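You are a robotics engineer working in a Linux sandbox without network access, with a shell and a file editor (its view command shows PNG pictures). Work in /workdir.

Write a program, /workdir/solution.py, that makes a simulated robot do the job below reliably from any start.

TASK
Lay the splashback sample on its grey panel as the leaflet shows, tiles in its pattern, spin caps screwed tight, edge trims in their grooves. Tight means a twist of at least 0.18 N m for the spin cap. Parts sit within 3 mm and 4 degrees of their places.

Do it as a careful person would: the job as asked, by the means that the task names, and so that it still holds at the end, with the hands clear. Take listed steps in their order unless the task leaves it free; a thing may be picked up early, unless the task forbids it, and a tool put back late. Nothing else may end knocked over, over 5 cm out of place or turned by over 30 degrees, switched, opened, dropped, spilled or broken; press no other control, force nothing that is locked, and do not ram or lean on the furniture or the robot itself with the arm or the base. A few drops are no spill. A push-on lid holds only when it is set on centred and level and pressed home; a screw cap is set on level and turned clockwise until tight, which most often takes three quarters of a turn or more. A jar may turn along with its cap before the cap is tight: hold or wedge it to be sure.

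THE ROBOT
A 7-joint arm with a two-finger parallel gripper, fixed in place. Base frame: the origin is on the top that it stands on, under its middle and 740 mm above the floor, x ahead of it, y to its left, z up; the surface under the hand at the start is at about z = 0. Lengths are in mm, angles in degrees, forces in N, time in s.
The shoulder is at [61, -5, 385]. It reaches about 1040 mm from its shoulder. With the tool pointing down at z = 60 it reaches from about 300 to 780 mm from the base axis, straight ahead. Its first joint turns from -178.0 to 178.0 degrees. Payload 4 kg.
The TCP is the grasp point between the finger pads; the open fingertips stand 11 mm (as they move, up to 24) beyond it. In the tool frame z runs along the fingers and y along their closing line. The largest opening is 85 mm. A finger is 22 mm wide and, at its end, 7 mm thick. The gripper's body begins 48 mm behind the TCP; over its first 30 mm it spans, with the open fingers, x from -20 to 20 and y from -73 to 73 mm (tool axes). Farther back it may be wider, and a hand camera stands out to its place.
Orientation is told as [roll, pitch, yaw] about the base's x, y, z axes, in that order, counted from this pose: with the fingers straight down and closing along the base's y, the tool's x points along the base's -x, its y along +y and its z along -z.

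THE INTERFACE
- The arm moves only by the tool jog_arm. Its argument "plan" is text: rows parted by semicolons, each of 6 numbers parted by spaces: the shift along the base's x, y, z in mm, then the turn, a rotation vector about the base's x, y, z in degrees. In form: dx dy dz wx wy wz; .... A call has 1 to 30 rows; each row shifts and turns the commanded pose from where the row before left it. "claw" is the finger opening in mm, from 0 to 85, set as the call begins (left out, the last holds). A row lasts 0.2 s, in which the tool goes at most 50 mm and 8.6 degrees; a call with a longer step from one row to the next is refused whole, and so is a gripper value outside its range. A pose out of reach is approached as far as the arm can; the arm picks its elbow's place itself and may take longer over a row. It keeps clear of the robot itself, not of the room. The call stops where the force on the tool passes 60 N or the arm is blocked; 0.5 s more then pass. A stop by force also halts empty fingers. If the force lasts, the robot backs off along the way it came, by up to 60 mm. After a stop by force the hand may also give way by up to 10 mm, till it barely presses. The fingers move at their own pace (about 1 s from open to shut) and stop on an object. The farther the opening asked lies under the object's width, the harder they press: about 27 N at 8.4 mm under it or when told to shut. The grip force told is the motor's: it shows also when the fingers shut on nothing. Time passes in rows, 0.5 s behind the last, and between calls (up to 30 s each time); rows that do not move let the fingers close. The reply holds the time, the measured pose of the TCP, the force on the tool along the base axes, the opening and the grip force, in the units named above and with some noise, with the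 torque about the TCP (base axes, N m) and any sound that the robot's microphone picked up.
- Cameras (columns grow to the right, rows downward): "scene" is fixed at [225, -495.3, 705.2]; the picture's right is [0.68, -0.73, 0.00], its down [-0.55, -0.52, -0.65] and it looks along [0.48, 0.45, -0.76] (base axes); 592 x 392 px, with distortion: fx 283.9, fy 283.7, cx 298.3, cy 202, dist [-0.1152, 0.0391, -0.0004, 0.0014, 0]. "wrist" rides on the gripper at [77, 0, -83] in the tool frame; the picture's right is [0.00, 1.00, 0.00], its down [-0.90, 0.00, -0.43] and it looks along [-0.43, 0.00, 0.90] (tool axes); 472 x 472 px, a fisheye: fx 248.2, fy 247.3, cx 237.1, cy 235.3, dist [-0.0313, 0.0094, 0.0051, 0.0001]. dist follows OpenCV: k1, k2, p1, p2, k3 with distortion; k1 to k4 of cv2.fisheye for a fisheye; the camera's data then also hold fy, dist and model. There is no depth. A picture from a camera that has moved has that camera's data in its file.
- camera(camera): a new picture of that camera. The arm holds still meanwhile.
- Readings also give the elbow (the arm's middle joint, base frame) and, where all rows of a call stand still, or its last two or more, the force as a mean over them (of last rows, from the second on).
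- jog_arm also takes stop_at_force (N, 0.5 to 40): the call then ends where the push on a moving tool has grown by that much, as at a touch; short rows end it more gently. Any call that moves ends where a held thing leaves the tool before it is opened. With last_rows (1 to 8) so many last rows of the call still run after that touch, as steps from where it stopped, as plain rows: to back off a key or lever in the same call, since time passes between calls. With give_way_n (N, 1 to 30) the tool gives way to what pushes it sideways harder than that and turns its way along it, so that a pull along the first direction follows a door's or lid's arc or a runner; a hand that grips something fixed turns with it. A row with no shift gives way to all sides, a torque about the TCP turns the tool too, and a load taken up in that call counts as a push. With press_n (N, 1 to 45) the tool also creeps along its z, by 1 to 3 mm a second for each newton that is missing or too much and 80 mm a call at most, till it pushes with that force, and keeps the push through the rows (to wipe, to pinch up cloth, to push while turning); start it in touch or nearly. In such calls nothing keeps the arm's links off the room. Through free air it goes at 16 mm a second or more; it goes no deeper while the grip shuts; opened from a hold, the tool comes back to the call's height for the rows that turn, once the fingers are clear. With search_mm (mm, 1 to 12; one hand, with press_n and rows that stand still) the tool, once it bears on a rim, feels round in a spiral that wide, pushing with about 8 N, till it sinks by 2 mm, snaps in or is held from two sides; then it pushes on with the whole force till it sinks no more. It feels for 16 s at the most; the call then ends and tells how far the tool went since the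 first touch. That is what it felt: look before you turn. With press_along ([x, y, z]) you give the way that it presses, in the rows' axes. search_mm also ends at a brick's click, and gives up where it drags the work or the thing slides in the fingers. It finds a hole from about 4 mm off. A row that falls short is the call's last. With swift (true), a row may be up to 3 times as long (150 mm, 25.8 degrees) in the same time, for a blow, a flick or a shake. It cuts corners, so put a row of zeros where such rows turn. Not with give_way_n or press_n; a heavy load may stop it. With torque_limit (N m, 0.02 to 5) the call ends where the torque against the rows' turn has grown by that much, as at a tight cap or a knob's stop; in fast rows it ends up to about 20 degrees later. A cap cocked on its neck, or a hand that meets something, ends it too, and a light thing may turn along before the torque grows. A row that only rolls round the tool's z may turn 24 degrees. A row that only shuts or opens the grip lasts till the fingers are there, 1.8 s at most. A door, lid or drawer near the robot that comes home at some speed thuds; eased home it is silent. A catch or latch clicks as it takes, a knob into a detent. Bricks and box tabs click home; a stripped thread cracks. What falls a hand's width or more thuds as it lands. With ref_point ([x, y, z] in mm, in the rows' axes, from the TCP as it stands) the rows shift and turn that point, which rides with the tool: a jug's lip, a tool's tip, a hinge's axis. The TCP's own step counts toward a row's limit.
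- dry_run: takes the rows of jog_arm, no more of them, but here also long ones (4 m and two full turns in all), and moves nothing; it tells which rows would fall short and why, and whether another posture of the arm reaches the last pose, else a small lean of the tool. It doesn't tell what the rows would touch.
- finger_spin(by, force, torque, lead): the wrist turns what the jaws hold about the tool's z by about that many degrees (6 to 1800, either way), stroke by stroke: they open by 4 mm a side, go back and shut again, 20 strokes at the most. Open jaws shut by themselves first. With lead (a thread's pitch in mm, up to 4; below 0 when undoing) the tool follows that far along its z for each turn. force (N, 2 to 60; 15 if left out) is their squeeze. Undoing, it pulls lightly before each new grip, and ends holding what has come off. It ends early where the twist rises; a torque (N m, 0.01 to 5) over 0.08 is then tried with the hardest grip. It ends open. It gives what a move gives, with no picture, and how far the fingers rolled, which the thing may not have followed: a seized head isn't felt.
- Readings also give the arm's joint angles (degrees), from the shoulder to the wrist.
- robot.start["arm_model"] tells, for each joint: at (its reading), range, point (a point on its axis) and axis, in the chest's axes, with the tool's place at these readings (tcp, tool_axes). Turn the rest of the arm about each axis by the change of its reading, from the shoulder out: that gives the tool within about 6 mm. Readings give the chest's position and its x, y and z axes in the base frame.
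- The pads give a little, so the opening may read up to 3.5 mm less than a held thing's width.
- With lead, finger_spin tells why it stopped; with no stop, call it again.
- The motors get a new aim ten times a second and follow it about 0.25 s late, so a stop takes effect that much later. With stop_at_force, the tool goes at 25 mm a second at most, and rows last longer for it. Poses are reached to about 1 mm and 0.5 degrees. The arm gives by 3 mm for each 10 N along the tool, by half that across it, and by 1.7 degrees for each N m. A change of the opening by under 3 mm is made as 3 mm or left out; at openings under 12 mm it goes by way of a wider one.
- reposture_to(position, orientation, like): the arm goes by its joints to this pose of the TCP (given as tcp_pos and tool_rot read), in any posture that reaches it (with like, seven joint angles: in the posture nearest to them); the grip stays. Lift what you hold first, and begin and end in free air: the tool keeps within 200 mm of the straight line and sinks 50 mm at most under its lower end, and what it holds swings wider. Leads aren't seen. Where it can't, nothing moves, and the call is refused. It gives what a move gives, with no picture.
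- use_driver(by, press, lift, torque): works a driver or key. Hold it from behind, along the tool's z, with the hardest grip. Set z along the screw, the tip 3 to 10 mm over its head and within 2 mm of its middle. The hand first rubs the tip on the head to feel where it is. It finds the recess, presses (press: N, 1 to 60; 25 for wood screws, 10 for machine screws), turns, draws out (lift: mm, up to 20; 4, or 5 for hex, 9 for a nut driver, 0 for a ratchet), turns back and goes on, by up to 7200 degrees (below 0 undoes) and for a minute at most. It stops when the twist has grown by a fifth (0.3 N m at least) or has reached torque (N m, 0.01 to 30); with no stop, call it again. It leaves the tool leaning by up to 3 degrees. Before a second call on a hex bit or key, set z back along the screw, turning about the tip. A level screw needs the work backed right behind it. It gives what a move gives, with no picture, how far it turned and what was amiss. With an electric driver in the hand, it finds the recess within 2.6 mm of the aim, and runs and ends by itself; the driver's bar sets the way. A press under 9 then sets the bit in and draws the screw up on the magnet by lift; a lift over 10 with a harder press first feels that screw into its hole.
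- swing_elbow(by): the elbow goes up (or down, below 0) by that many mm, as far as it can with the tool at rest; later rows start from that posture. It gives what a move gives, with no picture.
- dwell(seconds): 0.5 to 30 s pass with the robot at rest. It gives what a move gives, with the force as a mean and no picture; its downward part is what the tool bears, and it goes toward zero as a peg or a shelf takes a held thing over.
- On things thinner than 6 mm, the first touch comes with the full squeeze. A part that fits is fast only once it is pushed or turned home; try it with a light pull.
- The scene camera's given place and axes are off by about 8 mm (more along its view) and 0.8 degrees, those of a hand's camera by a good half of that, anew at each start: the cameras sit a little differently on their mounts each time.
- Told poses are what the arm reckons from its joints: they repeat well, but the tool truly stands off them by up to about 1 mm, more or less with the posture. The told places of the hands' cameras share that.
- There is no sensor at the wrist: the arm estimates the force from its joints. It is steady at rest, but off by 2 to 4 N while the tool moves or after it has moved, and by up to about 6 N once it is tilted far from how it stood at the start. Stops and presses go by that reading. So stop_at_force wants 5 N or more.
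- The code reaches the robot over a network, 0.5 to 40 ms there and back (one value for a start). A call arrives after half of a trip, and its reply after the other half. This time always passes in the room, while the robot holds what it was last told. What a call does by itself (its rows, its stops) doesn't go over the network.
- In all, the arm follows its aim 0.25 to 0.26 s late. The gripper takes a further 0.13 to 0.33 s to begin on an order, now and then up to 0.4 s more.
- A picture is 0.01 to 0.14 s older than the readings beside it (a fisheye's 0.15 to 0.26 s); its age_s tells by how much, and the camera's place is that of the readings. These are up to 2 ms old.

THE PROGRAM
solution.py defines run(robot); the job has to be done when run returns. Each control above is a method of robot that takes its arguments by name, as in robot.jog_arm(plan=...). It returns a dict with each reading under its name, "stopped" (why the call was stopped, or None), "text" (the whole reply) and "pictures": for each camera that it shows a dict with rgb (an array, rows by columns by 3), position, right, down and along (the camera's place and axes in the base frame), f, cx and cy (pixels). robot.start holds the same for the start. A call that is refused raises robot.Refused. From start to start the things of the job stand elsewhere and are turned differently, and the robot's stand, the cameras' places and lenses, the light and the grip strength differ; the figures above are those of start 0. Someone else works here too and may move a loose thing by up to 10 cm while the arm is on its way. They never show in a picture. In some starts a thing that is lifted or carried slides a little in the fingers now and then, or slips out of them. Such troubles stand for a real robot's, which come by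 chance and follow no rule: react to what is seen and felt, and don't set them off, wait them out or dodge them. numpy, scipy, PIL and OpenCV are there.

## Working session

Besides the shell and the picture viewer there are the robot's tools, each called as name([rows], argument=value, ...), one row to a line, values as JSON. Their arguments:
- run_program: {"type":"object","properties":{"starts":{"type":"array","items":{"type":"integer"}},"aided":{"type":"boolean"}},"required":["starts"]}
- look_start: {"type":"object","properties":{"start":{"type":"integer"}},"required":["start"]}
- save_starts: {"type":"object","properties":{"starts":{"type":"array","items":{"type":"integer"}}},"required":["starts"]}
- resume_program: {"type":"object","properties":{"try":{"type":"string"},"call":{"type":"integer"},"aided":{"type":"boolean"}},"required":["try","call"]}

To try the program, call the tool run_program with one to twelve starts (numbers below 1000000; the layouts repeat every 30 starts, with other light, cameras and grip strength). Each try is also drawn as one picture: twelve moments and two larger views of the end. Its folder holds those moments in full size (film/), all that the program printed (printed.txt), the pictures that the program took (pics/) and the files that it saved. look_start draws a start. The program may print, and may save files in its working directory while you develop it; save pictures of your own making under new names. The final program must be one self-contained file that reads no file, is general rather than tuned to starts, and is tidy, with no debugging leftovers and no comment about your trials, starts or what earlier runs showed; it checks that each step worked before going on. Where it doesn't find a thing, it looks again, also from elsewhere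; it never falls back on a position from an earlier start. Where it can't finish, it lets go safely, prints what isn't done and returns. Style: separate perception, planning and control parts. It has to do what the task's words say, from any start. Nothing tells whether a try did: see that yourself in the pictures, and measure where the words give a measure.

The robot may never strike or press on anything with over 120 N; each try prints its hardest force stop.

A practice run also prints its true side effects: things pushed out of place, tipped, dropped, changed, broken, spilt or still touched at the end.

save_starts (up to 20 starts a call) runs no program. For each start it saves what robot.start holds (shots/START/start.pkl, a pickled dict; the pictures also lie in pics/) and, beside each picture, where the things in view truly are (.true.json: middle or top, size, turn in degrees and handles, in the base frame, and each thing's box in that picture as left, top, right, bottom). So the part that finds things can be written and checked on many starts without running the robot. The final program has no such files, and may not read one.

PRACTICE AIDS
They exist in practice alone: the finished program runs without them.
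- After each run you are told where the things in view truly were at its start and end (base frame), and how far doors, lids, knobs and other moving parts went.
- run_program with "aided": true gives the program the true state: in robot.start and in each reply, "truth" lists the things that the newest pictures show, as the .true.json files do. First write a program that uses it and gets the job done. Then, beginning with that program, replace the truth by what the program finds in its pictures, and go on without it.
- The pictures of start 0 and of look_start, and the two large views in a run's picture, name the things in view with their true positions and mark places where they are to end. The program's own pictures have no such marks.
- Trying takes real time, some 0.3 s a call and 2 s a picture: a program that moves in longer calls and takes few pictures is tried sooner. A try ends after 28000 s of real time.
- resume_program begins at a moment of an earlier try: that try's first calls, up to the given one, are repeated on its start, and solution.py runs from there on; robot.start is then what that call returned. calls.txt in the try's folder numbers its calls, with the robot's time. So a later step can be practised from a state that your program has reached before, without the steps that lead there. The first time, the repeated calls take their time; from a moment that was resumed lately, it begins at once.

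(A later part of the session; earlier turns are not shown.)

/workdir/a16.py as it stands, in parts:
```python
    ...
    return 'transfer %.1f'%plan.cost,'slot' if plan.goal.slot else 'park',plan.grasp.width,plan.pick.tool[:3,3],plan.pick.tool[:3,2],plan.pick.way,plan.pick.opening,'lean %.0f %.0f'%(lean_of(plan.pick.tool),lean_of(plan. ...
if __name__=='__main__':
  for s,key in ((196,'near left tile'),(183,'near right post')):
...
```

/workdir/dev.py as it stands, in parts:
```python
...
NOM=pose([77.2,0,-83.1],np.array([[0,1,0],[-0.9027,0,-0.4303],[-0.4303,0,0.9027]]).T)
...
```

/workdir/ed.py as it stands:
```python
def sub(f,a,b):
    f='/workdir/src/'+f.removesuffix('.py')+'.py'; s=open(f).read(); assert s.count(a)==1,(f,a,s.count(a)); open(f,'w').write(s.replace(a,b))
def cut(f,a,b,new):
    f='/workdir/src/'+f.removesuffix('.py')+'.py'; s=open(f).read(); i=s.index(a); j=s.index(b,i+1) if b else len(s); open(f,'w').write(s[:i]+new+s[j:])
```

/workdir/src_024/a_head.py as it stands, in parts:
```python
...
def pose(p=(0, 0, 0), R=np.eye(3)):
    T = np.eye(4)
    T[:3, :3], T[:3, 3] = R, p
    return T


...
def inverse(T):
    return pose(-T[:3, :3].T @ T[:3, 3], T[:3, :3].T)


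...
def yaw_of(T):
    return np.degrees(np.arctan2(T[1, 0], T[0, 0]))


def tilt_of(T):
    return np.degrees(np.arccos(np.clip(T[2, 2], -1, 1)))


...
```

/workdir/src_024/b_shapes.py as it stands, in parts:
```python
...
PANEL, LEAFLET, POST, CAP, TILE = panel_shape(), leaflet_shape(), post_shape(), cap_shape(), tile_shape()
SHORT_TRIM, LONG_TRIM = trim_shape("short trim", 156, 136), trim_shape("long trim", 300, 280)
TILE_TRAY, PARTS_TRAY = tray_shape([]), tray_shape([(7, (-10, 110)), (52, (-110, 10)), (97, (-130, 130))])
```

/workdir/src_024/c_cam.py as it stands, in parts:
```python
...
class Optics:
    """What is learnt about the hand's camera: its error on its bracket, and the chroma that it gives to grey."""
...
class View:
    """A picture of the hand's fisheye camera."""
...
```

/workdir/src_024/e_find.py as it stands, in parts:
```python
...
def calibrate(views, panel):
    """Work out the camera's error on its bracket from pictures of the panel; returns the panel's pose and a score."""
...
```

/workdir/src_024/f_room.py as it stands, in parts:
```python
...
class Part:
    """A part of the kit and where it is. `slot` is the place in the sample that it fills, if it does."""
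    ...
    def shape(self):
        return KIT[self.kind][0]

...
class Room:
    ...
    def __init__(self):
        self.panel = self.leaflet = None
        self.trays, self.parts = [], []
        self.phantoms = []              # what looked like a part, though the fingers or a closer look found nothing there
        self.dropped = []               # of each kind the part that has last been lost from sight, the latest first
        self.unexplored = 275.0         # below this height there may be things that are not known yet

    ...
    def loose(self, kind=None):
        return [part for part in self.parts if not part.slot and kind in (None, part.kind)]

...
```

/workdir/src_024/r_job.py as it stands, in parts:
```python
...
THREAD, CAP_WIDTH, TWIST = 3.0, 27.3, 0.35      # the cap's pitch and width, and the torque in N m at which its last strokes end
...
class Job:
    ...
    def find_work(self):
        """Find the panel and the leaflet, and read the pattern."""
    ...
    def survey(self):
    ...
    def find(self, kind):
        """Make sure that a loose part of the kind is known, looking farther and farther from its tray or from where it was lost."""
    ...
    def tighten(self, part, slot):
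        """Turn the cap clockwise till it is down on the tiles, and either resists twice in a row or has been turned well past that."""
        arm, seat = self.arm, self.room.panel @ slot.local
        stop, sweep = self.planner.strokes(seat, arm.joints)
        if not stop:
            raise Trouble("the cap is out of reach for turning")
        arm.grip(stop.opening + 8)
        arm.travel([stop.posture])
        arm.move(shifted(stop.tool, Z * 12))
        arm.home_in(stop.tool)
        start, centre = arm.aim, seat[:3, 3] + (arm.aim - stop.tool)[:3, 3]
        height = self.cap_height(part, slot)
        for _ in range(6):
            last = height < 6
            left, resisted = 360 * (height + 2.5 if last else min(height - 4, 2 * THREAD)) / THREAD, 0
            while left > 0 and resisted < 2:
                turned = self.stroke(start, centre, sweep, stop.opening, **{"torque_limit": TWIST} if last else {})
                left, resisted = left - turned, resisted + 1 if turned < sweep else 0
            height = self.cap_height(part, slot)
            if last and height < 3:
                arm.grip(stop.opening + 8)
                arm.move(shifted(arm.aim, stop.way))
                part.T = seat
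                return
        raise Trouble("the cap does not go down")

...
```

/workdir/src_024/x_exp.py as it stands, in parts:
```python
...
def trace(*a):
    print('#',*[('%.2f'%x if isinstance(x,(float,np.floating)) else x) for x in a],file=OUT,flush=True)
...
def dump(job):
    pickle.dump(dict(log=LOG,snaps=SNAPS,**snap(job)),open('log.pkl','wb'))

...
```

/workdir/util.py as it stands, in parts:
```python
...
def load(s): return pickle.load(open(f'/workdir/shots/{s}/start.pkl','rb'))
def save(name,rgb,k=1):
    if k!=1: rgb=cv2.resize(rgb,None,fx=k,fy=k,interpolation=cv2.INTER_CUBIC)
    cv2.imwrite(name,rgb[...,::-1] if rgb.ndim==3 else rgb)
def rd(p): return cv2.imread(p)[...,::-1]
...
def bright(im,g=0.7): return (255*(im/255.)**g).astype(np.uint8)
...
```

```bash
cd /workdir && python3 - <<'EOF'
import glob,re,collections
import numpy as np
tr=[]
for f in sorted(glob.glob('runs/02[123]_start*/trace.txt')):
    L=[l for l in open(f).read().splitlines() if l.startswith('#')]; seq=[]; rounds=[]
    for l in L+['# ===== x']:
        w=l.split()
        if w[1]=='stroke': seq.append(float(w[2]))
        elif w[1]=='cap':
            h=float(re.findall(r'-?\d+\.?\d*(?:e-?\d+)?',l)[-1]); rounds.append((seq,h)); seq=[]
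        elif w[1]=='=====':
            if any(s for s,_ in rounds):
                s,h=rounds[-1]; full=max(max(s,default=0) for s,_ in rounds)
                if sum(t<full-0.5 for t in s[-2:])==2: tr.append((round(sum(sum(s) for s,_ in rounds)/120-s[-1]/120,1),round(sum(s[:-1])/120-rounds[-2][1],1),rounds[0][1],h,round(s[-2]),round(s[-1]),f[5:17]))
            rounds=[]; seq=[]
print(len(tr)); print('travel',np.sort([t[0] for t in tr])); print('beyond picture',np.sort([t[1] for t in tr])); print('last',np.sort([t[5] for t in tr]))
for t in sorted(tr)[:10]: print(t)
EOF
sed -n 905,1010p runs/024_start320/calls.txt | awk '{printf "%s:%.1f:%s ", $1,$2-p,substr($4,1,3); p=$2}'; echo; grep -n -B3 -A3 "stroke [0-9]*\.[0-9]" runs/023_start241/trace.txt | head -40 | cut -c1-330
```

```text
119
travel [ 9.7 10.7 11.2 11.3 11.5 11.5 11.5 11.6 11.8 12.  12.  12.  12.  12.
 12.  12.  12.  12.  12.  12.  12.  12.  12.  12.  12.1 12.1 12.1 12.1
 12.1 12.1 12.1 12.1 12.1 12.1 12.1 12.1 12.1 12.1 12.1 12.1 12.1 12.1
 12.1 12.1 12.1 12.1 12.1 12.1 12.1 12.1 12.1 12.1 12.1 12.1 12.1 12.1
 12.1 12.1 12.1 12.1 12.1 12.1 12.1 12.1 12.1 12.1 12.1 12.1 12.1 12.1
 12.1 12.1 12.1 12.1 12.1 12.1 12.1 12.1 12.1 12.1 12.1 12.1 12.1 12.1
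 12.1 12.1 12.1 12.1 12.1 12.1 12.1 12.1 12.1 12.1 12.2 12.2 12.2 12.2
 12.2 12.2 12.2 12.2 12.2 12.2 12.2 12.2 12.2 12.2 12.2 12.2 12.2 12.2
 12.3 12.3 12.3 12.5 12.6 12.8 13. ]
beyond picture [-0.9 -0.5 -0.2  0.1  0.2  0.3  0.3  0.3  0.4  0.4  0.5  0.5  0.5  0.5
  0.6  0.6  0.6  0.7  0.7  0.7  0.7  0.7  0.8  0.8  0.9  1.   1.   1.1
  1.1  1.2  1.2  1.2  1.2  1.2  1.3  1.3  1.3  1.3  1.3  1.4  1.4  1.4
  1.4  1.4  1.4  1.4  1.4  1.4  1.4  1.4  1.4  1.4  1.5  1.5  1.5  1.5
  1.5  1.5  1.5  1.5  1.5  1.5  1.6  1.6  1.6  1.6  1.6  1.7  1.7  1.7
  1.7  1.8  1.8  1.8  1.8  1.8  1.8  1.8  1.8  1.9  1.9  1.9  1.9  1.9
  2.   2.   2.   2.   2.   2.   2.   2.   2.   2.1  2.1  2.1  2.1  2.1
  2.1  2.1  2.1  2.1  2.1  2.1  2.1  2.1  2.1  2.2  2.2  2.2  2.2  2.2
  2.2  2.3  2.4  2.4  2.5  2.5  2.5]
last [  0   0   0   1   1   1   2   2   2   2   2   2   3   3   3   3   4   4
   4   4   4   4   5   5   5   5   5   5   6   6   6   6   6   6   6   7
   7   7   7   7   7   7   8   8   9   9   9  10  10  10  10  11  11  11
  11  12  12  12  13  13  13  13  13  14  14  14  14  14  14  14  15  15
  15  16  16  16  16  16  17  17  18  18  19  19  19  19  20  20  20  22
  22  23  25  28  28  29  30  31  32  33  33  43  43  46  49  50  52  55
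  55  56  62  66  70  73  76  80 103 104 105]
(9.7, -0.9, 11.18, 1.98, 80, 80, '022_start231')
(10.7, 0.4, 9.83, 1.35, 80, 66, '022_start223')
(11.2, 0.6, 11.23, 0.57, 30, 105, '022_start230')
(11.3, 1.1, 10.64, 0.2, 67, 103, '023_start264')
(11.5, 0.3, 12.69, -1.11, 60, 62, '021_start193')
(11.5, 0.7, 10.31, -0.85, 65, 56, '023_start268')
(11.5, 1.4, 12.18, 0.04, 55, 76, '022_start223')
(11.6, 1.2, 10.7, 0.49, 113, 46, '023_start245')
(11.8, 2.0, 10.89, -2.21, 99, 32, '021_start197')
(12.0, -0.2, 12.33, 1.22, 117, 33, '021_start198')
905:1509.9:cam 906:1.2:jog 907:1.3:jog 908:4.4:jog 909:2.1:rep 910:1.0:dwe 911:0.0:cam 912:1.5:rep 913:1.3:rep 914:2.9:rep 915:2.3:rep 916:1.0:rep 917:1.0:dwe 918:0.0:cam 919:1.7:jog 920:0.7:jog 921:2.5:jog 922:1.5:jog 923:2.1:jog 924:1.0:dwe 925:0.0:cam 926:2.0:rep 927:1.9:rep 928:1.8:rep 929:1.4:rep 930:1.0:dwe 931:0.0:cam 932:1.1:jog 933:1.0:dwe 934:0.0:cam 935:1.5:jog 936:2.1:jog 937:1.1:jog 938:1.0:dwe 939:0.0:cam 940:1.3:jog 941:1.9:jog 942:1.5:jog 943:1.0:dwe 944:0.0:cam 945:2.1:jog 946:1.5:rep 947:1.1:jog 948:1.5:jog 949:1.8:jog 950:1.5:jog 951:1.5:jog 952:1.0:dwe 953:0.0:cam 954:1.9:jog 955:4.5:jog 956:1.5:jog 957:3.9:jog 958:1.3:jog 959:4.5:jog 960:1.6:jog 961:3.9:jog 962:1.3:jog 963:4.5:jog 964:1.5:jog 965:3.9:jog 966:1.3:jog 967:4.5:jog 968:1.6:jog 969:3.9:jog 970:1.1:jog 971:4.5:jog 972:1.5:jog 973:3.9:jog 974:1.3:jog 975:4.5:jog 976:1.6:jog 977:3.9:jog 978:1.0:dwe 979:0.0:cam 980:1.4:jog 981:4.5:jog 982:1.5:jog 983:3.9:jog 984:1.3:jog 985:6.5:jog 986:1.6:jog 987:3.9:jog 988:1.1:jog 989:4.9:jog 990:1.5:jog 991:3.9:jog 992:1.1:jog 993:4.6:jog 994:1.5:jog 995:3.9:jog 996:1.3:jog 997:4.5:jog 998:1.5:jog 999:4.0:jog 1000:1.3:jog 1001:5.7:jog 1002:1.9:jog 1003:3.9:jog 1004:1.3:jog 1005:1.3:jog 1006:1.1:jog 1007:0.9:jog 1008:1.3:jog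 1009:1.2:jog 1010:1.2:jog 
850-   778 jog_ 1371.3 [285.1, 178.5, 67.1] [0.1, -0.3, -164.5] F [0.9, 2.2, 1.5] M -0.05 g 36.8 0.1    
851-   779 jog_ 1372.4 [285.4, 178.2, 67.3] [-0.2, 0.2, -164.6] F [1.4, 1.2, 0.6] M 0.04 g 26.8 35.9  {'claw': 0.0}   
852-   780 jog_ 1373.5 [285.4, 178.2, 67.2] [-0.1, 0.2, -174.7] F [0.9, 4.2, -0.4] M -0.09 g 26.8 35.6  {'torque_limit': 0.35} stopped in row 3: the torque grew by the amount asked; the commanded pose is now the measured one  stopped in row 3: the torque grew by the amount asked; the commanded pose is now the measured one
853:# stroke 9.67 [-0.46, 0.28, -0.09]
854-   781 jog_ 1374.6 [285.3, 178.2, 67.1] [0.0, 0.2, -174.1] F [2.5, 3.0, -0.5] M 0.15 g 36.8 0.1  {'claw': 37.0}   
855-   782 jog_ 1375.5 [286.2, 179.2, 70.5] [-0.1, 0.3, -164.4] F [2.0, 0.9, -0.3] M -0.01 g 36.8 0.0    
856-   783 jog_ 1376.8 [286.1, 178.7, 70.8] [0.0, 0.3, -164.4] F [2.6, -1.6, 0.3] M -0.07 g 27.2 36.0  {'claw': 0.0}   
857-   784 jog_ 1377.8 [286.4, 178.8, 70.7] [0.0, 0.4, -168.2] F [-0.1, -0.1, -0.6] M 0.01 g 26.8 35.8  {'torque_limit': 0.35} stopped in row 3: the torque grew by the amount asked; the commanded pose is now the measured one  stopped in row 3: the torque grew by the amount asked; the commanded pose is now the measured one
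858:# stroke 3.17 [-0.22, 0.0, 0.01]
859-   785 jog_ 1378.8 [286.4, 178.8, 70.7] [0.0, 0.4, -168.2] F [-0.7, 1.0, -1.1] M 0.06 g 36.8 0.0  {'claw': 37.0}   
860-   786 jog_ 1379.6 [285.3, 178.0, 70.5] [0.1, -0.3, -164.9] F [1.2, 3.8, 0.2] M 0.04 g 36.8 0.2    
861-   pic 153
--
973-   881 jog_ 1564.7 [284.5, 73.4, 68.8] [0.2, -7.7, -120.6] F [0.9, -0.2, 1.7] M -0.05 g 36.8 0.1    
974-   882 jog_ 1565.8 [284.6, 73.4, 68.9] [0.0, -7.7, -120.5] F [-1.9, 2.4, 2.7] M -0.14 g 26.8 35.5  {'claw': 0.0}   
975-   883 jog_ 1570.5 [284.2, 74.6, 68.3] [-0.3, -7.8, -179.1] F [0.9, 0.8, -1.3] M 0.07 g 26.8 35.6  {'torque_limit': 0.35} stopped in row 11: the torque grew by the amount asked; the commanded pose is now the measured one  stopped in row 11: the torque grew by the amount asked; the commanded pose is now the measured one
976:# stroke 59.12 [-0.17, 0.29, 0.07]
977-   884 jog_ 1571.6 [284.2, 74.6, 68.3] [-0.3, -7.8, -179.1] F [1.3, -0.2, -1.3] M 0.09 g 36.8 0.0  {'claw': 37.0}   
978-   885 jog_ 1573.8 [286.4, 75.2, 72.2] [-0.2, -7.9, -119.7] F [0.1, 0.6, 0.8] M 0.09 g 36.8 0.0    
979-   886 jog_ 1575.1 [286.1, 75.4, 72.2] [-0.3, -7.9, -120.2] F [-1.4, 1.4, 1.8] M 0.03 g 26.8 35.8  {'claw': 0.0}   
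--
993-   897 jog_ 1604.6 [286.0, 74.6, 70.7] [0.1, -8.0, -120.2] F [1.0, 1.5, -1.0] M 0.13 g 36.8 0.1    
994-   898 jog_ 1606.3 [285.5, 74.8, 71.0] [0.0, -8.0, -120.2] F [-0.5, 2.9, -0.6] M 0.14 g 26.8 36.2  {'claw': 0.0}   
995-   899 jog_ 1608.8 [286.7, 74.4, 70.5] [-0.2, -8.0, -169.5] F [2.5, 0.9, 1.8] M -0.17 g 26.8 36.0  {'torque_limit': 0.35} stopped in row 10: the torque grew by the amount asked; the commanded pose is now the measured one  stopped in row 10: the torque grew by the amount asked; the commanded pose is now the measured one
996:# stroke 49.51 [-0.32, 0.17, -0.17]
997-   900 jog_ 1610.1 [286.0, 74.4, 70.4] [-0.2, -8.0, -169.0] F [1.4, 1.3, 1.4] M 0.11 g 36.8 0.1  {'claw': 37.0}   
998-   901 jog_ 1612.0 [286.0, 74.8, 71.4] [0.0, -7.9, -119.5] F [1.7, 1.1, 0.5] M 0.27 g 36.8 0.0    
999-   902 jog_ 1613.3 [285.8, 74.9, 71.5] [0.0, -7.9, -119.5] F [1.5, 1.3, 0.7] M 0.29 g 27.6 35.4  {'claw': 0.0}   
1000-   903 jog_ 1615.5 [286.3, 74.9, 71.4] [-0.2, -8.1, -147.6] F [1.2, 0.6, -0.9] M 0.08 g 27.2 36.0  {'torque_limit': 0.35} stopped in row 6: the torque grew by the amount asked; the commanded pose is now the measured one  stopped in row 6: the torque grew by the amount asked; the commanded pose is now the measured one
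1001:# stroke 27.61 [-0.01, 0.15, 0.08]
1002-   904 jog_ 1616.6 [286.3, 74.8, 71.3] [-0.2, -8.1, -147.1] F [1.1, 0.0, -0.9] M 0.21 g 37.2 0.0  {'claw': 37.0}   
1003-   905 jog_ 1617.9 [285.8, 75.4, 71.3] [0.0, -7.8, -119.6] F [1.5, 1.9, 1.6] M 0.03 g 37.2 0.1    
1004-   pic 163
--
1178-   1050 jog_ 1862.0 [232.4, 179.3, 69.0] [0.3, -8.0, -104.0] F [0.5, -0.7, 0.8] M 0.06 g 37.2 0.1    
1179-   1051 jog_ 1863.3 [232.4, 179.7, 69.0] [0.2, -8.0, -104.0] F [0.1, -0.3, 2.1] M 0.08 g 27.6 35.6  {'claw': 0.0}   
1180-   1052 jog_ 1865.7 [233.5, 179.2, 69.2] [0.0, -8.3, -136.1] F [0.9, 1.7, 0.1] M -0.24 g 27.2 34.9  {'torque_limit': 0.35} stopped in row 6: the torque grew by the amount asked; the commanded pose is now the measured one  stopped in row 6: the torque grew by the amount asked; the commanded pose is now the measured one
1181:# stroke 31.24 [-0.42, 0.08, -0.24]
1182-   1053 jog_ 1866.8 [233.5, 179.2, 69.1] [0.0, -8.3, -136.1] F [0.8, 2.1, 0.2] M -0.03 g 37.2 0.1  {'claw': 37.0}   
1183-   1054 jog_ 1868.3 [233.0, 180.4, 71.4] [0.2, -8.2, -104.6] F [0.1, 2.0, -0.9] M 0.0 g 37.2 0.2    
```

```bash
cd /workdir && cat > a32.py <<'EOF'
import glob,re,pickle,sys
import numpy as np
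early=[]
for f in sorted(glob.glob('runs/02[23]_start*/trace.txt')):
    R=pickle.load(open(f.replace('trace.txt','log.pkl'),'rb')); T=[l.get('truth') or [] for l in R['log']]; P=[np.array(l['state']['tcp_pos']) for l in R['log']]; del R
    seq=[]; rounds=[]; pic=0
    for l in open(f).read().splitlines()+['# ===== x']:
        w=l.split()
        if w[:1]==['pic']: pic=int(w[1])
        if not l.startswith('#'): continue
        if w[1]=='stroke': seq.append(float(w[2]))
        elif w[1]=='cap':
            c=[t for t in T[pic] if 'cap' in t['name'] and np.linalg.norm(np.array(t['centre'])[:2]-P[pic][:2])<20]
            rounds.append((seq,(c[0]['centre'][2],c[0]['yaw']) if c else None)); seq=[]
        elif w[1]=='=====':
            if any(s for s,_ in rounds):
                a,b=rounds[0][1],rounds[-1][1]; al=[t for s,_ in rounds for t in s]; full=max(al); cum=np.cumsum(al)
                early+=[round(t) for t,c in zip(al,cum) if t<full-0.5 and c<1410]
                tt=None if not(a and b) else round((a[1]-b[1]+180)%360-180)
                print(f[5:17],'z',a and a[0],b and b[0],'true turn 1440%+d'%tt if tt is not None else '-', 'rolled',round(sum(al)),[round(t) for t in al[-4:]])
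            rounds=[]; seq=[]
print('stops before the thread is used up:',sorted(early))
EOF
python3 a32.py > a32.out; sort -t+ -k2 -n a32.out | awk '{print}' | cut -c1-110 | head -120
```

```text
022_start210 z None None - rolled 1449 [90, 90, 6, 3]
022_start210 z None None - rolled 1462 [120, 120, 10, 12]
022_start210 z None None - rolled 1464 [90, 90, 22, 2]
022_start210 z None None - rolled 1522 [120, 120, 9, 73]
022_start213 z None None - rolled 1393 [120, 73, 120, 120]
022_start213 z None None - rolled 1446 [120, 120, 119, 7]
022_start213 z None None - rolled 1467 [120, 120, 12, 15]
022_start213 z None None - rolled 1469 [120, 120, 73, 19]
022_start218 z None None - rolled 1443 [60, 60, 8, 2]
022_start218 z None None - rolled 1444 [60, 60, 58, 6]
022_start218 z None None - rolled 1447 [120, 120, 7, 0]
022_start218 z None None - rolled 1450 [120, 120, 8, 2]
022_start219 z None None - rolled 1458 [120, 120, 11, 7]
022_start219 z None None - rolled 1462 [120, 120, 11, 11]
022_start219 z None None - rolled 1462 [120, 120, 12, 10]
022_start219 z None None - rolled 1464 [120, 120, 17, 6]
022_start223 z None None - rolled 1345 [120, 120, 80, 66]
022_start223 z None None - rolled 1451 [120, 120, 55, 76]
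022_start223 z None None - rolled 1502 [31, 120, 100, 50]
022_start223 z None None - rolled 1555 [120, 120, 11, 104]
022_start226 z None None - rolled 1466 [120, 120, 92, 7]
022_start226 z None None - rolled 1547 [120, 120, 37, 70]
022_start226 z None None - rolled 1589 [60, 60, 1, 29]
022_start226 z None None - rolled 1611 [120, 22, 120, 29]
022_start228 z None None - rolled 1452 [120, 120, 6, 6]
022_start228 z None None - rolled 1458 [120, 120, 7, 11]
022_start228 z None None - rolled 1458 [120, 120, 9, 9]
022_start228 z None None - rolled 1459 [120, 120, 9, 10]
022_start229 z None None - rolled 1463 [120, 120, 9, 13]
022_start229 z None None - rolled 1488 [120, 120, 5, 43]
022_start229 z None None - rolled 1553 [120, 120, 102, 11]
022_start229 z None None - rolled 1567 [120, 120, 52, 120]
022_start230 z None None - rolled 1451 [120, 120, 7, 4]
022_start230 z None None - rolled 1455 [120, 120, 30, 105]
022_start230 z None None - rolled 1457 [120, 120, 10, 7]
022_start230 z None None - rolled 1459 [120, 120, 14, 5]
022_start231 z None None - rolled 1240 [120, 120, 80, 80]
022_start231 z None None - rolled 1516 [120, 120, 21, 55]
022_start231 z None None - rolled 1517 [120, 120, 77, 120]
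022_start231 z None None - rolled 1581 [120, 120, 21, 120]
022_start234 z None None - rolled 1454 [120, 120, 9, 6]
022_start234 z None None - rolled 1456 [120, 120, 52, 4]
022_start234 z None None - rolled 1459 [120, 120, 120, 19]
022_start234 z None None - rolled 1505 [120, 120, 63, 2]
022_start236 z None None - rolled 1443 [120, 120, 118, 6]
022_start236 z None None - rolled 1466 [120, 120, 25, 1]
022_start236 z None None - rolled 1513 [6, 60, 6, 1]
022_start236 z None None - rolled 360 [120, 120, 120]
023_start241 z None None - rolled 1453 [120, 120, 10, 3]
023_start241 z None None - rolled 1463 [60, 60, 9, 14]
023_start241 z None None - rolled 1471 [60, 60, 31, 0]
023_start241 z None None - rolled 1486 [90, 90, 50, 28]
023_start242 z None None - rolled 1440 [120, 120, 120, 120]
023_start242 z None None - rolled 1460 [120, 120, 7, 12]
023_start242 z None None - rolled 1472 [120, 120, 12, 20]
023_start242 z None None - rolled 1486 [120, 120, 24, 22]
023_start244 z None None - rolled 1453 [120, 120, 7, 6]
023_start244 z None None - rolled 1461 [120, 120, 19, 3]
023_start244 z None None - rolled 1474 [120, 120, 13, 22]
023_start244 z None None - rolled 1493 [120, 120, 24, 30]
023_start245 z None None - rolled 1439 [120, 120, 113, 46]
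023_start245 z None None - rolled 1451 [120, 120, 7, 4]
023_start245 z None None - rolled 1456 [120, 120, 9, 7]
023_start245 z None None - rolled 1465 [120, 120, 9, 16]
023_start246 z None None - rolled 1440 [120, 120, 120, 120]
023_start246 z None None - rolled 1444 [120, 120, 119, 5]
023_start246 z None None - rolled 1475 [120, 120, 17, 17]
023_start246 z None None - rolled 1559 [120, 120, 120, 119]
023_start252 z None None - rolled 1459 [120, 120, 10, 9]
023_start252 z None None - rolled 1467 [120, 120, 13, 14]
023_start252 z None None - rolled 1468 [120, 120, 14, 14]
023_start252 z None None - rolled 1471 [120, 120, 15, 16]
023_start263 z None None - rolled 1461 [120, 120, 9, 13]
023_start263 z None None - rolled 1500 [120, 120, 29, 31]
023_start263 z None None - rolled 1558 [120, 120, 118, 120]
023_start263 z None None - rolled 1653 [120, 120, 93, 120]
023_start264 z None None - rolled 1457 [120, 120, 67, 103]
023_start264 z None None - rolled 1462 [120, 120, 17, 5]
023_start264 z None None - rolled 1469 [79, 120, 51, 19]
023_start264 z None None - rolled 1470 [120, 120, 10, 19]
023_start265 z None None - rolled 1457 [120, 120, 76, 11]
023_start265 z None None - rolled 1467 [120, 120, 21, 6]
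023_start265 z None None - rolled 1471 [120, 120, 30, 1]
023_start267 z None None - rolled 1465 [120, 120, 12, 13]
023_start267 z None None - rolled 1470 [120, 120, 28, 2]
023_start267 z None None - rolled 1483 [120, 120, 19, 25]
023_start267 z None None - rolled 1498 [120, 120, 120, 58]
023_start268 z None None - rolled 1441 [120, 120, 65, 56]
023_start268 z None None - rolled 1443 [120, 120, 117, 5]
023_start268 z None None - rolled 1452 [120, 120, 54, 10]
023_start268 z None None - rolled 1466 [120, 120, 13, 13]
023_start269 z None None - rolled 1453 [120, 120, 10, 3]
023_start269 z None None - rolled 1453 [120, 120, 120, 13]
023_start269 z None None - rolled 1469 [120, 120, 21, 8]
023_start269 z None None - rolled 1470 [120, 120, 13, 17]
stops before the thread is used up: [30, 31, 47, 50, 53, 55, 56, 59, 65, 66, 67, 68, 73, 75, 77, 79, 80, 80, 8
```

```bash
cd /workdir && tail -1 a32.out; cat > /tmp/e.py <<'EOF'
from ed import *
sub('r_job', '''"""Turn the cap clockwise till it is down on the tiles, and either resists twice in a row or has been turned well past that."""''',
 '''"""Turn the cap clockwise till it is down on the tiles and resists at once, three strokes in a row, or has been turned well past that.

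        A stop later in a stroke may come from the friction in the arm's joints, so it does not count.
        """''')
sub('r_job', "(height + 2.5 if last else", "(height + 2.5 * THREAD if last else")
sub('r_job', "resisted < 2:", "resisted < 3:")
sub('r_job', "resisted + 1 if turned < sweep else 0", "resisted + 1 if turned < 25 else 0")
EOF
PYTHONPATH=.:$PYTHONPATH python3 /tmp/e.py; cat > a31.py <<'EOF'
from dev import *
d='runs/024_start324/pics/'
ims=[]
for n in (1263,1288,1291,1294,1297,1300,1303,1310,1325,1341,1344,1348):
    im=bright(rd(d+f'{n}_wrist.png'),0.8)[:400,36:436].copy(); cv2.putText(im,str(n),(4,18),0,0.6,(255,255,0),2); ims.append(im)
save('v/a.png',np.vstack([np.hstack(ims[i:i+4]) for i in (0,4,8)]))
EOF
python3 a31.py; sed -n 1295,1364p runs/024_start324/calls.txt | awk '{printf "%s:%.1f:%s ", $1,$2-p,substr($4,1,3); p=$2}'
```

```text
stops before the thread is used up: [30, 31, 47, 50, 53, 55, 56, 59, 65, 66, 67, 68, 73, 75, 77, 79, 80, 80, 80, 80, 80, 87, 113]
1295:2447.1:dwe 1296:0.0:cam 1297:4.1:rep 1298:1.1:dwe 1299:0.0:cam 1300:12.9:rep 1301:1.1:dwe 1302:0.0:cam 1303:5.2:rep 1304:1.1:dwe 1305:0.0:cam 1306:3.9:rep 1307:1.1:dwe 1308:0.0:cam 1309:5.6:rep 1310:1.1:dwe 1311:0.0:cam 1312:24.5:rep 1313:1.1:dwe 1314:0.0:cam 1315:5.1:rep 1316:1.1:dwe 1317:0.0:cam 1318:16.5:jog 1319:0.8:jog 1320:0.8:jog 1321:1.2:rep 1322:1.0:dwe 1323:0.1:cam 1324:6.2:rep 1325:1.1:dwe 1326:0.0:cam 1327:28.6:jog 1328:1.0:jog 1329:0.8:jog 1330:1.2:rep 1331:1.0:dwe 1332:0.1:cam 1333:5.7:rep 1334:1.1:dwe 1335:0.0:cam 1336:14.6:rep 1337:1.1:dwe 1338:0.0:cam 1339:1.6:rep 1340:1.1:dwe 1341:0.0:cam 1342:2.0:rep 1343:1.0:dwe 1344:0.1:cam 1345:30.7:jog 1346:0.8:jog 1347:0.7:jog 1348:1.5:rep 1349:1.0:dwe 1350:0.1:cam 1351:3.4:rep 1352:1.1:dwe 1353:0.0:cam 1354:2.3:rep 1355:1.0:dwe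 1356:0.1:cam 1357:1.6:rep 1358:1.0:dwe 1359:0.1:cam 1360:2.0:rep 1361:1.0:dwe 1362:0.0:cam 1363:24.6:jog 1364:0.8:jog 
```

View /workdir/v/a.png

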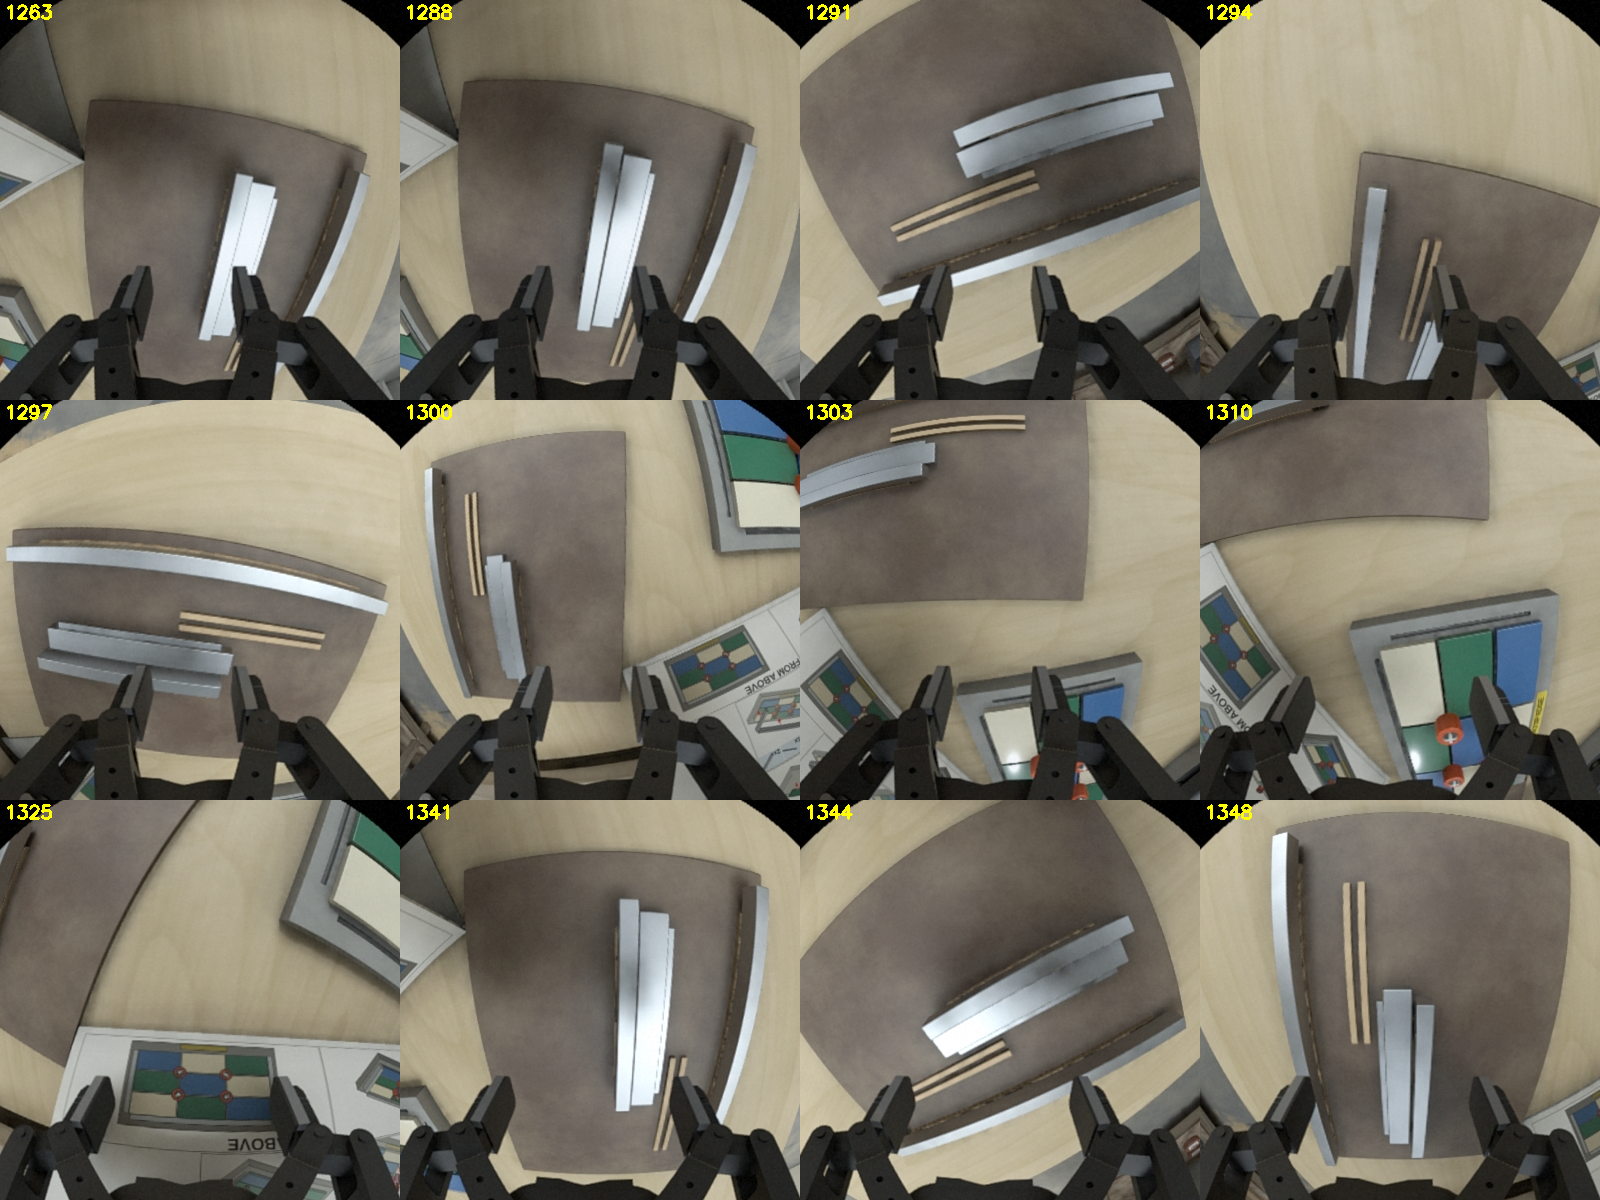

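```bash
cd /workdir && cat > a33.py <<'EOF'
from dev import *
import os
d='runs/024_start324/pics/'; fs=sorted((f[:-4] for f in os.listdir(d) if f.endswith('wrist.png')),key=lambda f:int(f.split('_')[0]))[1:]
cams=[int(l.split()[0]) for l in open('runs/024_start324/calls.txt') if l.split()[-1]=='camera']
print(len(fs),len(cams),[(f[:4],c) for f,c in zip(fs,cams) if 1250<int(f.split('_')[0])<1345])
st=pickle.load(open('shots/24/start.pkl','rb'))
class P: start=st
job=Job(P()); arm,room=job.arm,job.room; K=[0]
def look_at(point,height,yaws=None):
    f=fs[K[0]]; K[0]+=1; j=json.load(open(d+f+'.json')); j['rgb']=rd(d+f+'.png'); v=View(j,np.eye(4),85,Optics()); v=View(j,v.told@inverse(NOM),85,arm.optics)
    print('  look',f,np.round(point),height,yaws and np.round(yaws),'cam',v.pose[:3,3].round()); return v
arm.look_at=look_at; arm.follow=lambda *a,**k:None
def true_near(*a): return ''
import builtins; 
if __name__=='__main__':
    job.find_work(); job.calibrate(); job.survey()
    for p in room.parts:
        if p.shape.ends: print(p.kind,p.middle,yaw_of(p.T),tilt_of(p.T),p.score)
    room.parts=[p for p in room.parts if p.shape.ends]
    for s in job.slots:
        if not s.shape.ends: p=Part(s.kind,room.panel@s.local,1); p.slot=s; room.parts.append(p)
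    r=room
    pickle.dump(dict(panel=r.panel,leaflet=r.leaflet,trays=[T for _,T in r.trays],parts=[(p.kind,p.T,p.score,p.slot and p.slot.name) for p in r.parts],mount=job.arm.optics.mount,grey=job.arm.optics.grey),open('s324.pkl','wb'))
    print(room.leaflet[:3,3],yaw_of(room.leaflet),[(T[:3,3],yaw_of(T)) for _,T in room.trays])
    K[0]=fs.index('1263_wrist')
    job.find('long trim')
    for p in room.loose(): print(p.kind,p.middle,yaw_of(p.T),tilt_of(p.T),p.score,p.studied,p.doubtful)
    print('phantoms',[(p.kind,p.middle) for p in room.phantoms])
EOF
time python3 a33.py
```

```text
295 295 [('1257', 1189), ('1263', 1195), ('1266', 1198), ('1270', 1201), ('1273', 1204), ('1276', 1207), ('1279', 1210), ('1282', 1213), ('1285', 1216), ('1288', 1219), ('1291', 1222), ('1294', 1225), ('1297', 1228), ('1300', 1231), ('1303', 1234), ('1310', 1240), ('1313', 1243), ('1316', 1246), ('1319', 1249), ('1322', 1252), ('1325', 1255), ('1329', 1259), ('1335', 1265), ('1338', 1268), ('1341', 1271), ('1344', 1274)]
  look 005_wrist [370.   0.   0.] 430 None cam [370.   0. 430.]
  look 008_wrist [386. 157.   0.] 400 None cam [385. 157. 400.]
  look 012_wrist [490.  34.   0.] 400 None cam [488.  38. 409.]
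  look 016_wrist [422.  19.  24.] 165 [-49.] cam [426.  28. 199.]
  look 019_wrist [394.  21.  24.] 165 [-94.] cam [401.  24. 199.]
  look 023_wrist [398.  78.  24.] 165 [-139.] cam [405.  75. 199.]
  look 027_wrist [341.  82.  24.] 165 [-184.] cam [411.  93. 199.]
  look 030_wrist [343. 110.  24.] 165 [131.] cam [339. 102. 199.]
# calibrate 0.74 [ 6.24  0.74 -9.14  0.12 -0.13  0.14] [382.64  63.14  24.  ] -49.10
  look 035_wrist [100. 198.   0.] 270 [-45. 135.] cam [116. 273. 278.]
  look 038_wrist [122. 403.   0.] 270 [-45. 135.] cam [124. 409. 279.]
  look 042_wrist [270. 353.   0.] 270 [-45. 135.] cam [273. 360. 279.]
  look 046_wrist [312. -15.   0.] 270 [-45. 135.] cam [315.  -8. 279.]
  look 050_wrist [ 467. -228.    0.] 270 [-45. 135.] cam [ 464. -234.  279.]
  look 053_wrist [ 608. -299.    0.] 270 [-45. 135.] cam [ 605. -305.  279.]
  look 057_wrist [ 630. -122.    0.] 270 [-45. 135.] cam [ 627. -128.  278.]
  look 061_wrist [ 792. -158.    0.] 270 [-45. 135.] cam [ 790. -164.  279.]
  look 064_wrist [736. -16.   0.] 270 [-45. 135.] cam [733. -23. 279.]
# survey {}
short trim [ 733.3  -121.36   22.5 ] -140.56633565725608 0.0 0.6889766311702799
short trim [ 741.22 -140.62   21.59] -140.51726721111254 64.4496629475041 0.7398269352481841
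long trim [ 752.44 -222.32   16.68] -140.63744507325856 40.47112353302695 0.6236794150981103
[517.51 189.3    0.  ] -45.15966626403797 [(array([197.92, 333.38,   0.  ]), np.float64(-45.142580546350466)), (array([ 690.71, -147.83,    0.  ]), np.float64(-50.61324984009273))]
  look 1263_wrist [832. -66.  27.] 155 [-141.] cam [839. -68. 190.]
  look 1266_wrist [706. -98.  27.] 155 [-51.] cam [710. -91. 191.]
  look 1270_wrist [ 650. -216.   27.] 155 [39.] cam [ 643. -212.  190.]
  look 1273_wrist [ 776. -183.   27.] 155 [129.] cam [ 773. -189.  190.]Traceback (most recent call last):
  File "/workdir/a33.py", line 26, in <module>
    job.find('long trim')
    ~~~~~~~~^^^^^^^^^^^^^
  File "<string>", line 2021, in find
  File "<string>", line 1984, in examine
NameError: name 'true_near' is not defined

real	0m39.900s
user	0m35.744s
sys	0m1.118s
```

```bash
cd /workdir && sed -i 's/^import builtins; $/import builtins; builtins.true_near=true_near/' a33.py && time python3 a33.py 2>&1 | tail -n +22
```

```text
short trim [ 741.22 -140.62   21.59] -140.51726721111254 64.4496629475041 0.7398269352481841
long trim [ 752.44 -222.32   16.68] -140.63744507325856 40.47112353302695 0.6236794150981103
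[517.51 189.3    0.  ] -45.15966626403797 [(array([197.92, 333.38,   0.  ]), np.float64(-45.142580546350466)), (array([ 690.71, -147.83,    0.  ]), np.float64(-50.61324984009273))]
  look 1263_wrist [832. -66.  27.] 155 [-141.] cam [839. -68. 190.]
  look 1266_wrist [706. -98.  27.] 155 [-51.] cam [710. -91. 191.]
  look 1270_wrist [ 650. -216.   27.] 155 [39.] cam [ 643. -212.  190.]
  look 1273_wrist [ 776. -183.   27.] 155 [129.] cam [ 773. -189.  190.]
# examined short trim False 0.74 [ 741.22 -140.62   21.59] 64.45 
  look 1276_wrist [824. -46.  28.] 155 [-141.] cam [831. -49. 191.]
  look 1279_wrist [698. -79.  28.] 155 [-51.] cam [701. -73. 191.]
  look 1282_wrist [ 642. -196.   28.] 155 [39.] cam [ 636. -193.  191.]
  look 1285_wrist [ 768. -164.   28.] 155 [129.] cam [ 765. -170.  191.]
# examined short trim False 0.69 [ 733.3  -121.36   22.5 ] 0.00 
  look 1288_wrist [ 899. -102.   22.] 155 [-141.] cam [836. -96. 185.]
  look 1291_wrist [ 718. -180.   22.] 155 [-51.] cam [ 723. -175.  185.]
  look 1294_wrist [ 606. -343.   22.] 155 [39.] cam [ 599. -340.  185.]
  look 1297_wrist [ 787. -265.   22.] 155 [129.] cam [ 784. -271.  185.]
# examined long trim False 0.62 [ 752.44 -222.32   16.68] 40.47 
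  look 1300_wrist [ 630. -122.   10.] 250 None cam [ 624. -118.  269.]
  look 1303_wrist [ 621. -166.    0.] 220 [-60. 120.] cam [ 618. -172.  229.]
  look 1310_wrist [610.   8.  76.] 155 [-139.] cam [ 579. -105.  228.]
  look 1313_wrist [485. -28.  76.] 155 [-49.] cam [585. -51. 189.]
  look 1316_wrist [ 433. -147.   76.] 155 [41.] cam [330. 114. 247.]
  look 1319_wrist [ 558. -111.   76.] 155 [131.] cam [421.   8. 248.]
# examined short trim False 0.74 [521.48 -69.81  71.38] 75.47 
  look 1322_wrist [ 872. -109.   20.] 155 [-150.] cam [376.  61. 248.]
  look 1325_wrist [ 742. -121.   20.] 155 [-60.] cam [630. -22. 188.]
  look 1329_wrist [ 668. -227.   20.] 155 [30.] cam [750.  41. 188.]
  look 1335_wrist [ 797. -216.   20.] 155 [120.] cam [684.   3. 229.]
# examined short trim True 0.67 [ 769.87 -155.62   26.5 ] 40.05 
  look 1338_wrist [ 792. -158.   10.] 250 None cam [681.  57. 189.]
  look 1341_wrist [ 784. -202.    0.] 220 [210. 390.] cam [ 809. -104.  184.]
  look 1344_wrist [ 938. -161.   24.] 155 [-150.] cam [ 750. -118.  183.]
  look 1348_wrist [ 746. -208.   24.] 155 [-60.] cam [ 662. -224.  184.]
  look 1351_wrist [ 609. -351.   24.] 155 [30.] cam [ 794. -221.  183.]
  look 1354_wrist [ 801. -304.   24.] 155 [120.] cam [613. -38. 230.]
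  look 1357_wrist [ 932. -154.   31.] 155 [-150.] cam [540. 145. 230.]
  look 1360_wrist [ 740. -202.   31.] 155 [-60.] cam [369. 262. 229.]
  look 1363_wrist [ 604. -345.   31.] 155 [30.] cam [444.  79. 229.]
  look 1367_wrist [ 796. -297.   31.] 155 [120.] cam [805. -86. 196.]
# examined long trim True 0.44 [ 776.91 -260.53   12.5 ] 180.00 
  look 1370_wrist [ 871. -109.   20.] 155 [-150.] cam [745. -96. 196.]
  look 1373_wrist [ 742. -121.   20.] 155 [-60.] cam [ 658. -203.  196.]
  look 1376_wrist [ 667. -227.   20.] 155 [30.] cam [ 789. -201.  196.]
  look 1379_wrist [ 797. -216.   20.] 155 [120.] cam [ 789. -163.  269.]
# examined short trim True 0.56 [ 769.49 -167.55   15.  ] 90.00 
short trim [ 769.64 -156.14   26.5 ] -149.498777710369 40.052608453511205 0.6662881921139607 True False
short trim [ 769.49 -167.55   15.  ] -149.86773413489306 89.99999999994196 0.562431554917643 True False
long trim [ 776.91 -260.53   12.5 ] -150.011137659889 179.99999852122068 0.4447387693554051 True False
phantoms [('short trim', array([ 741.22, -140.62,   21.59])), ('short trim', array([ 733.3 , -121.36,   22.5 ])), ('long trim', array([ 752.44, -222.32,   16.68])), ('short trim', array([521.48, -69.81,  71.38]))]
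real	1m37.434s
user	1m30.374s
sys	0m2.569s
```

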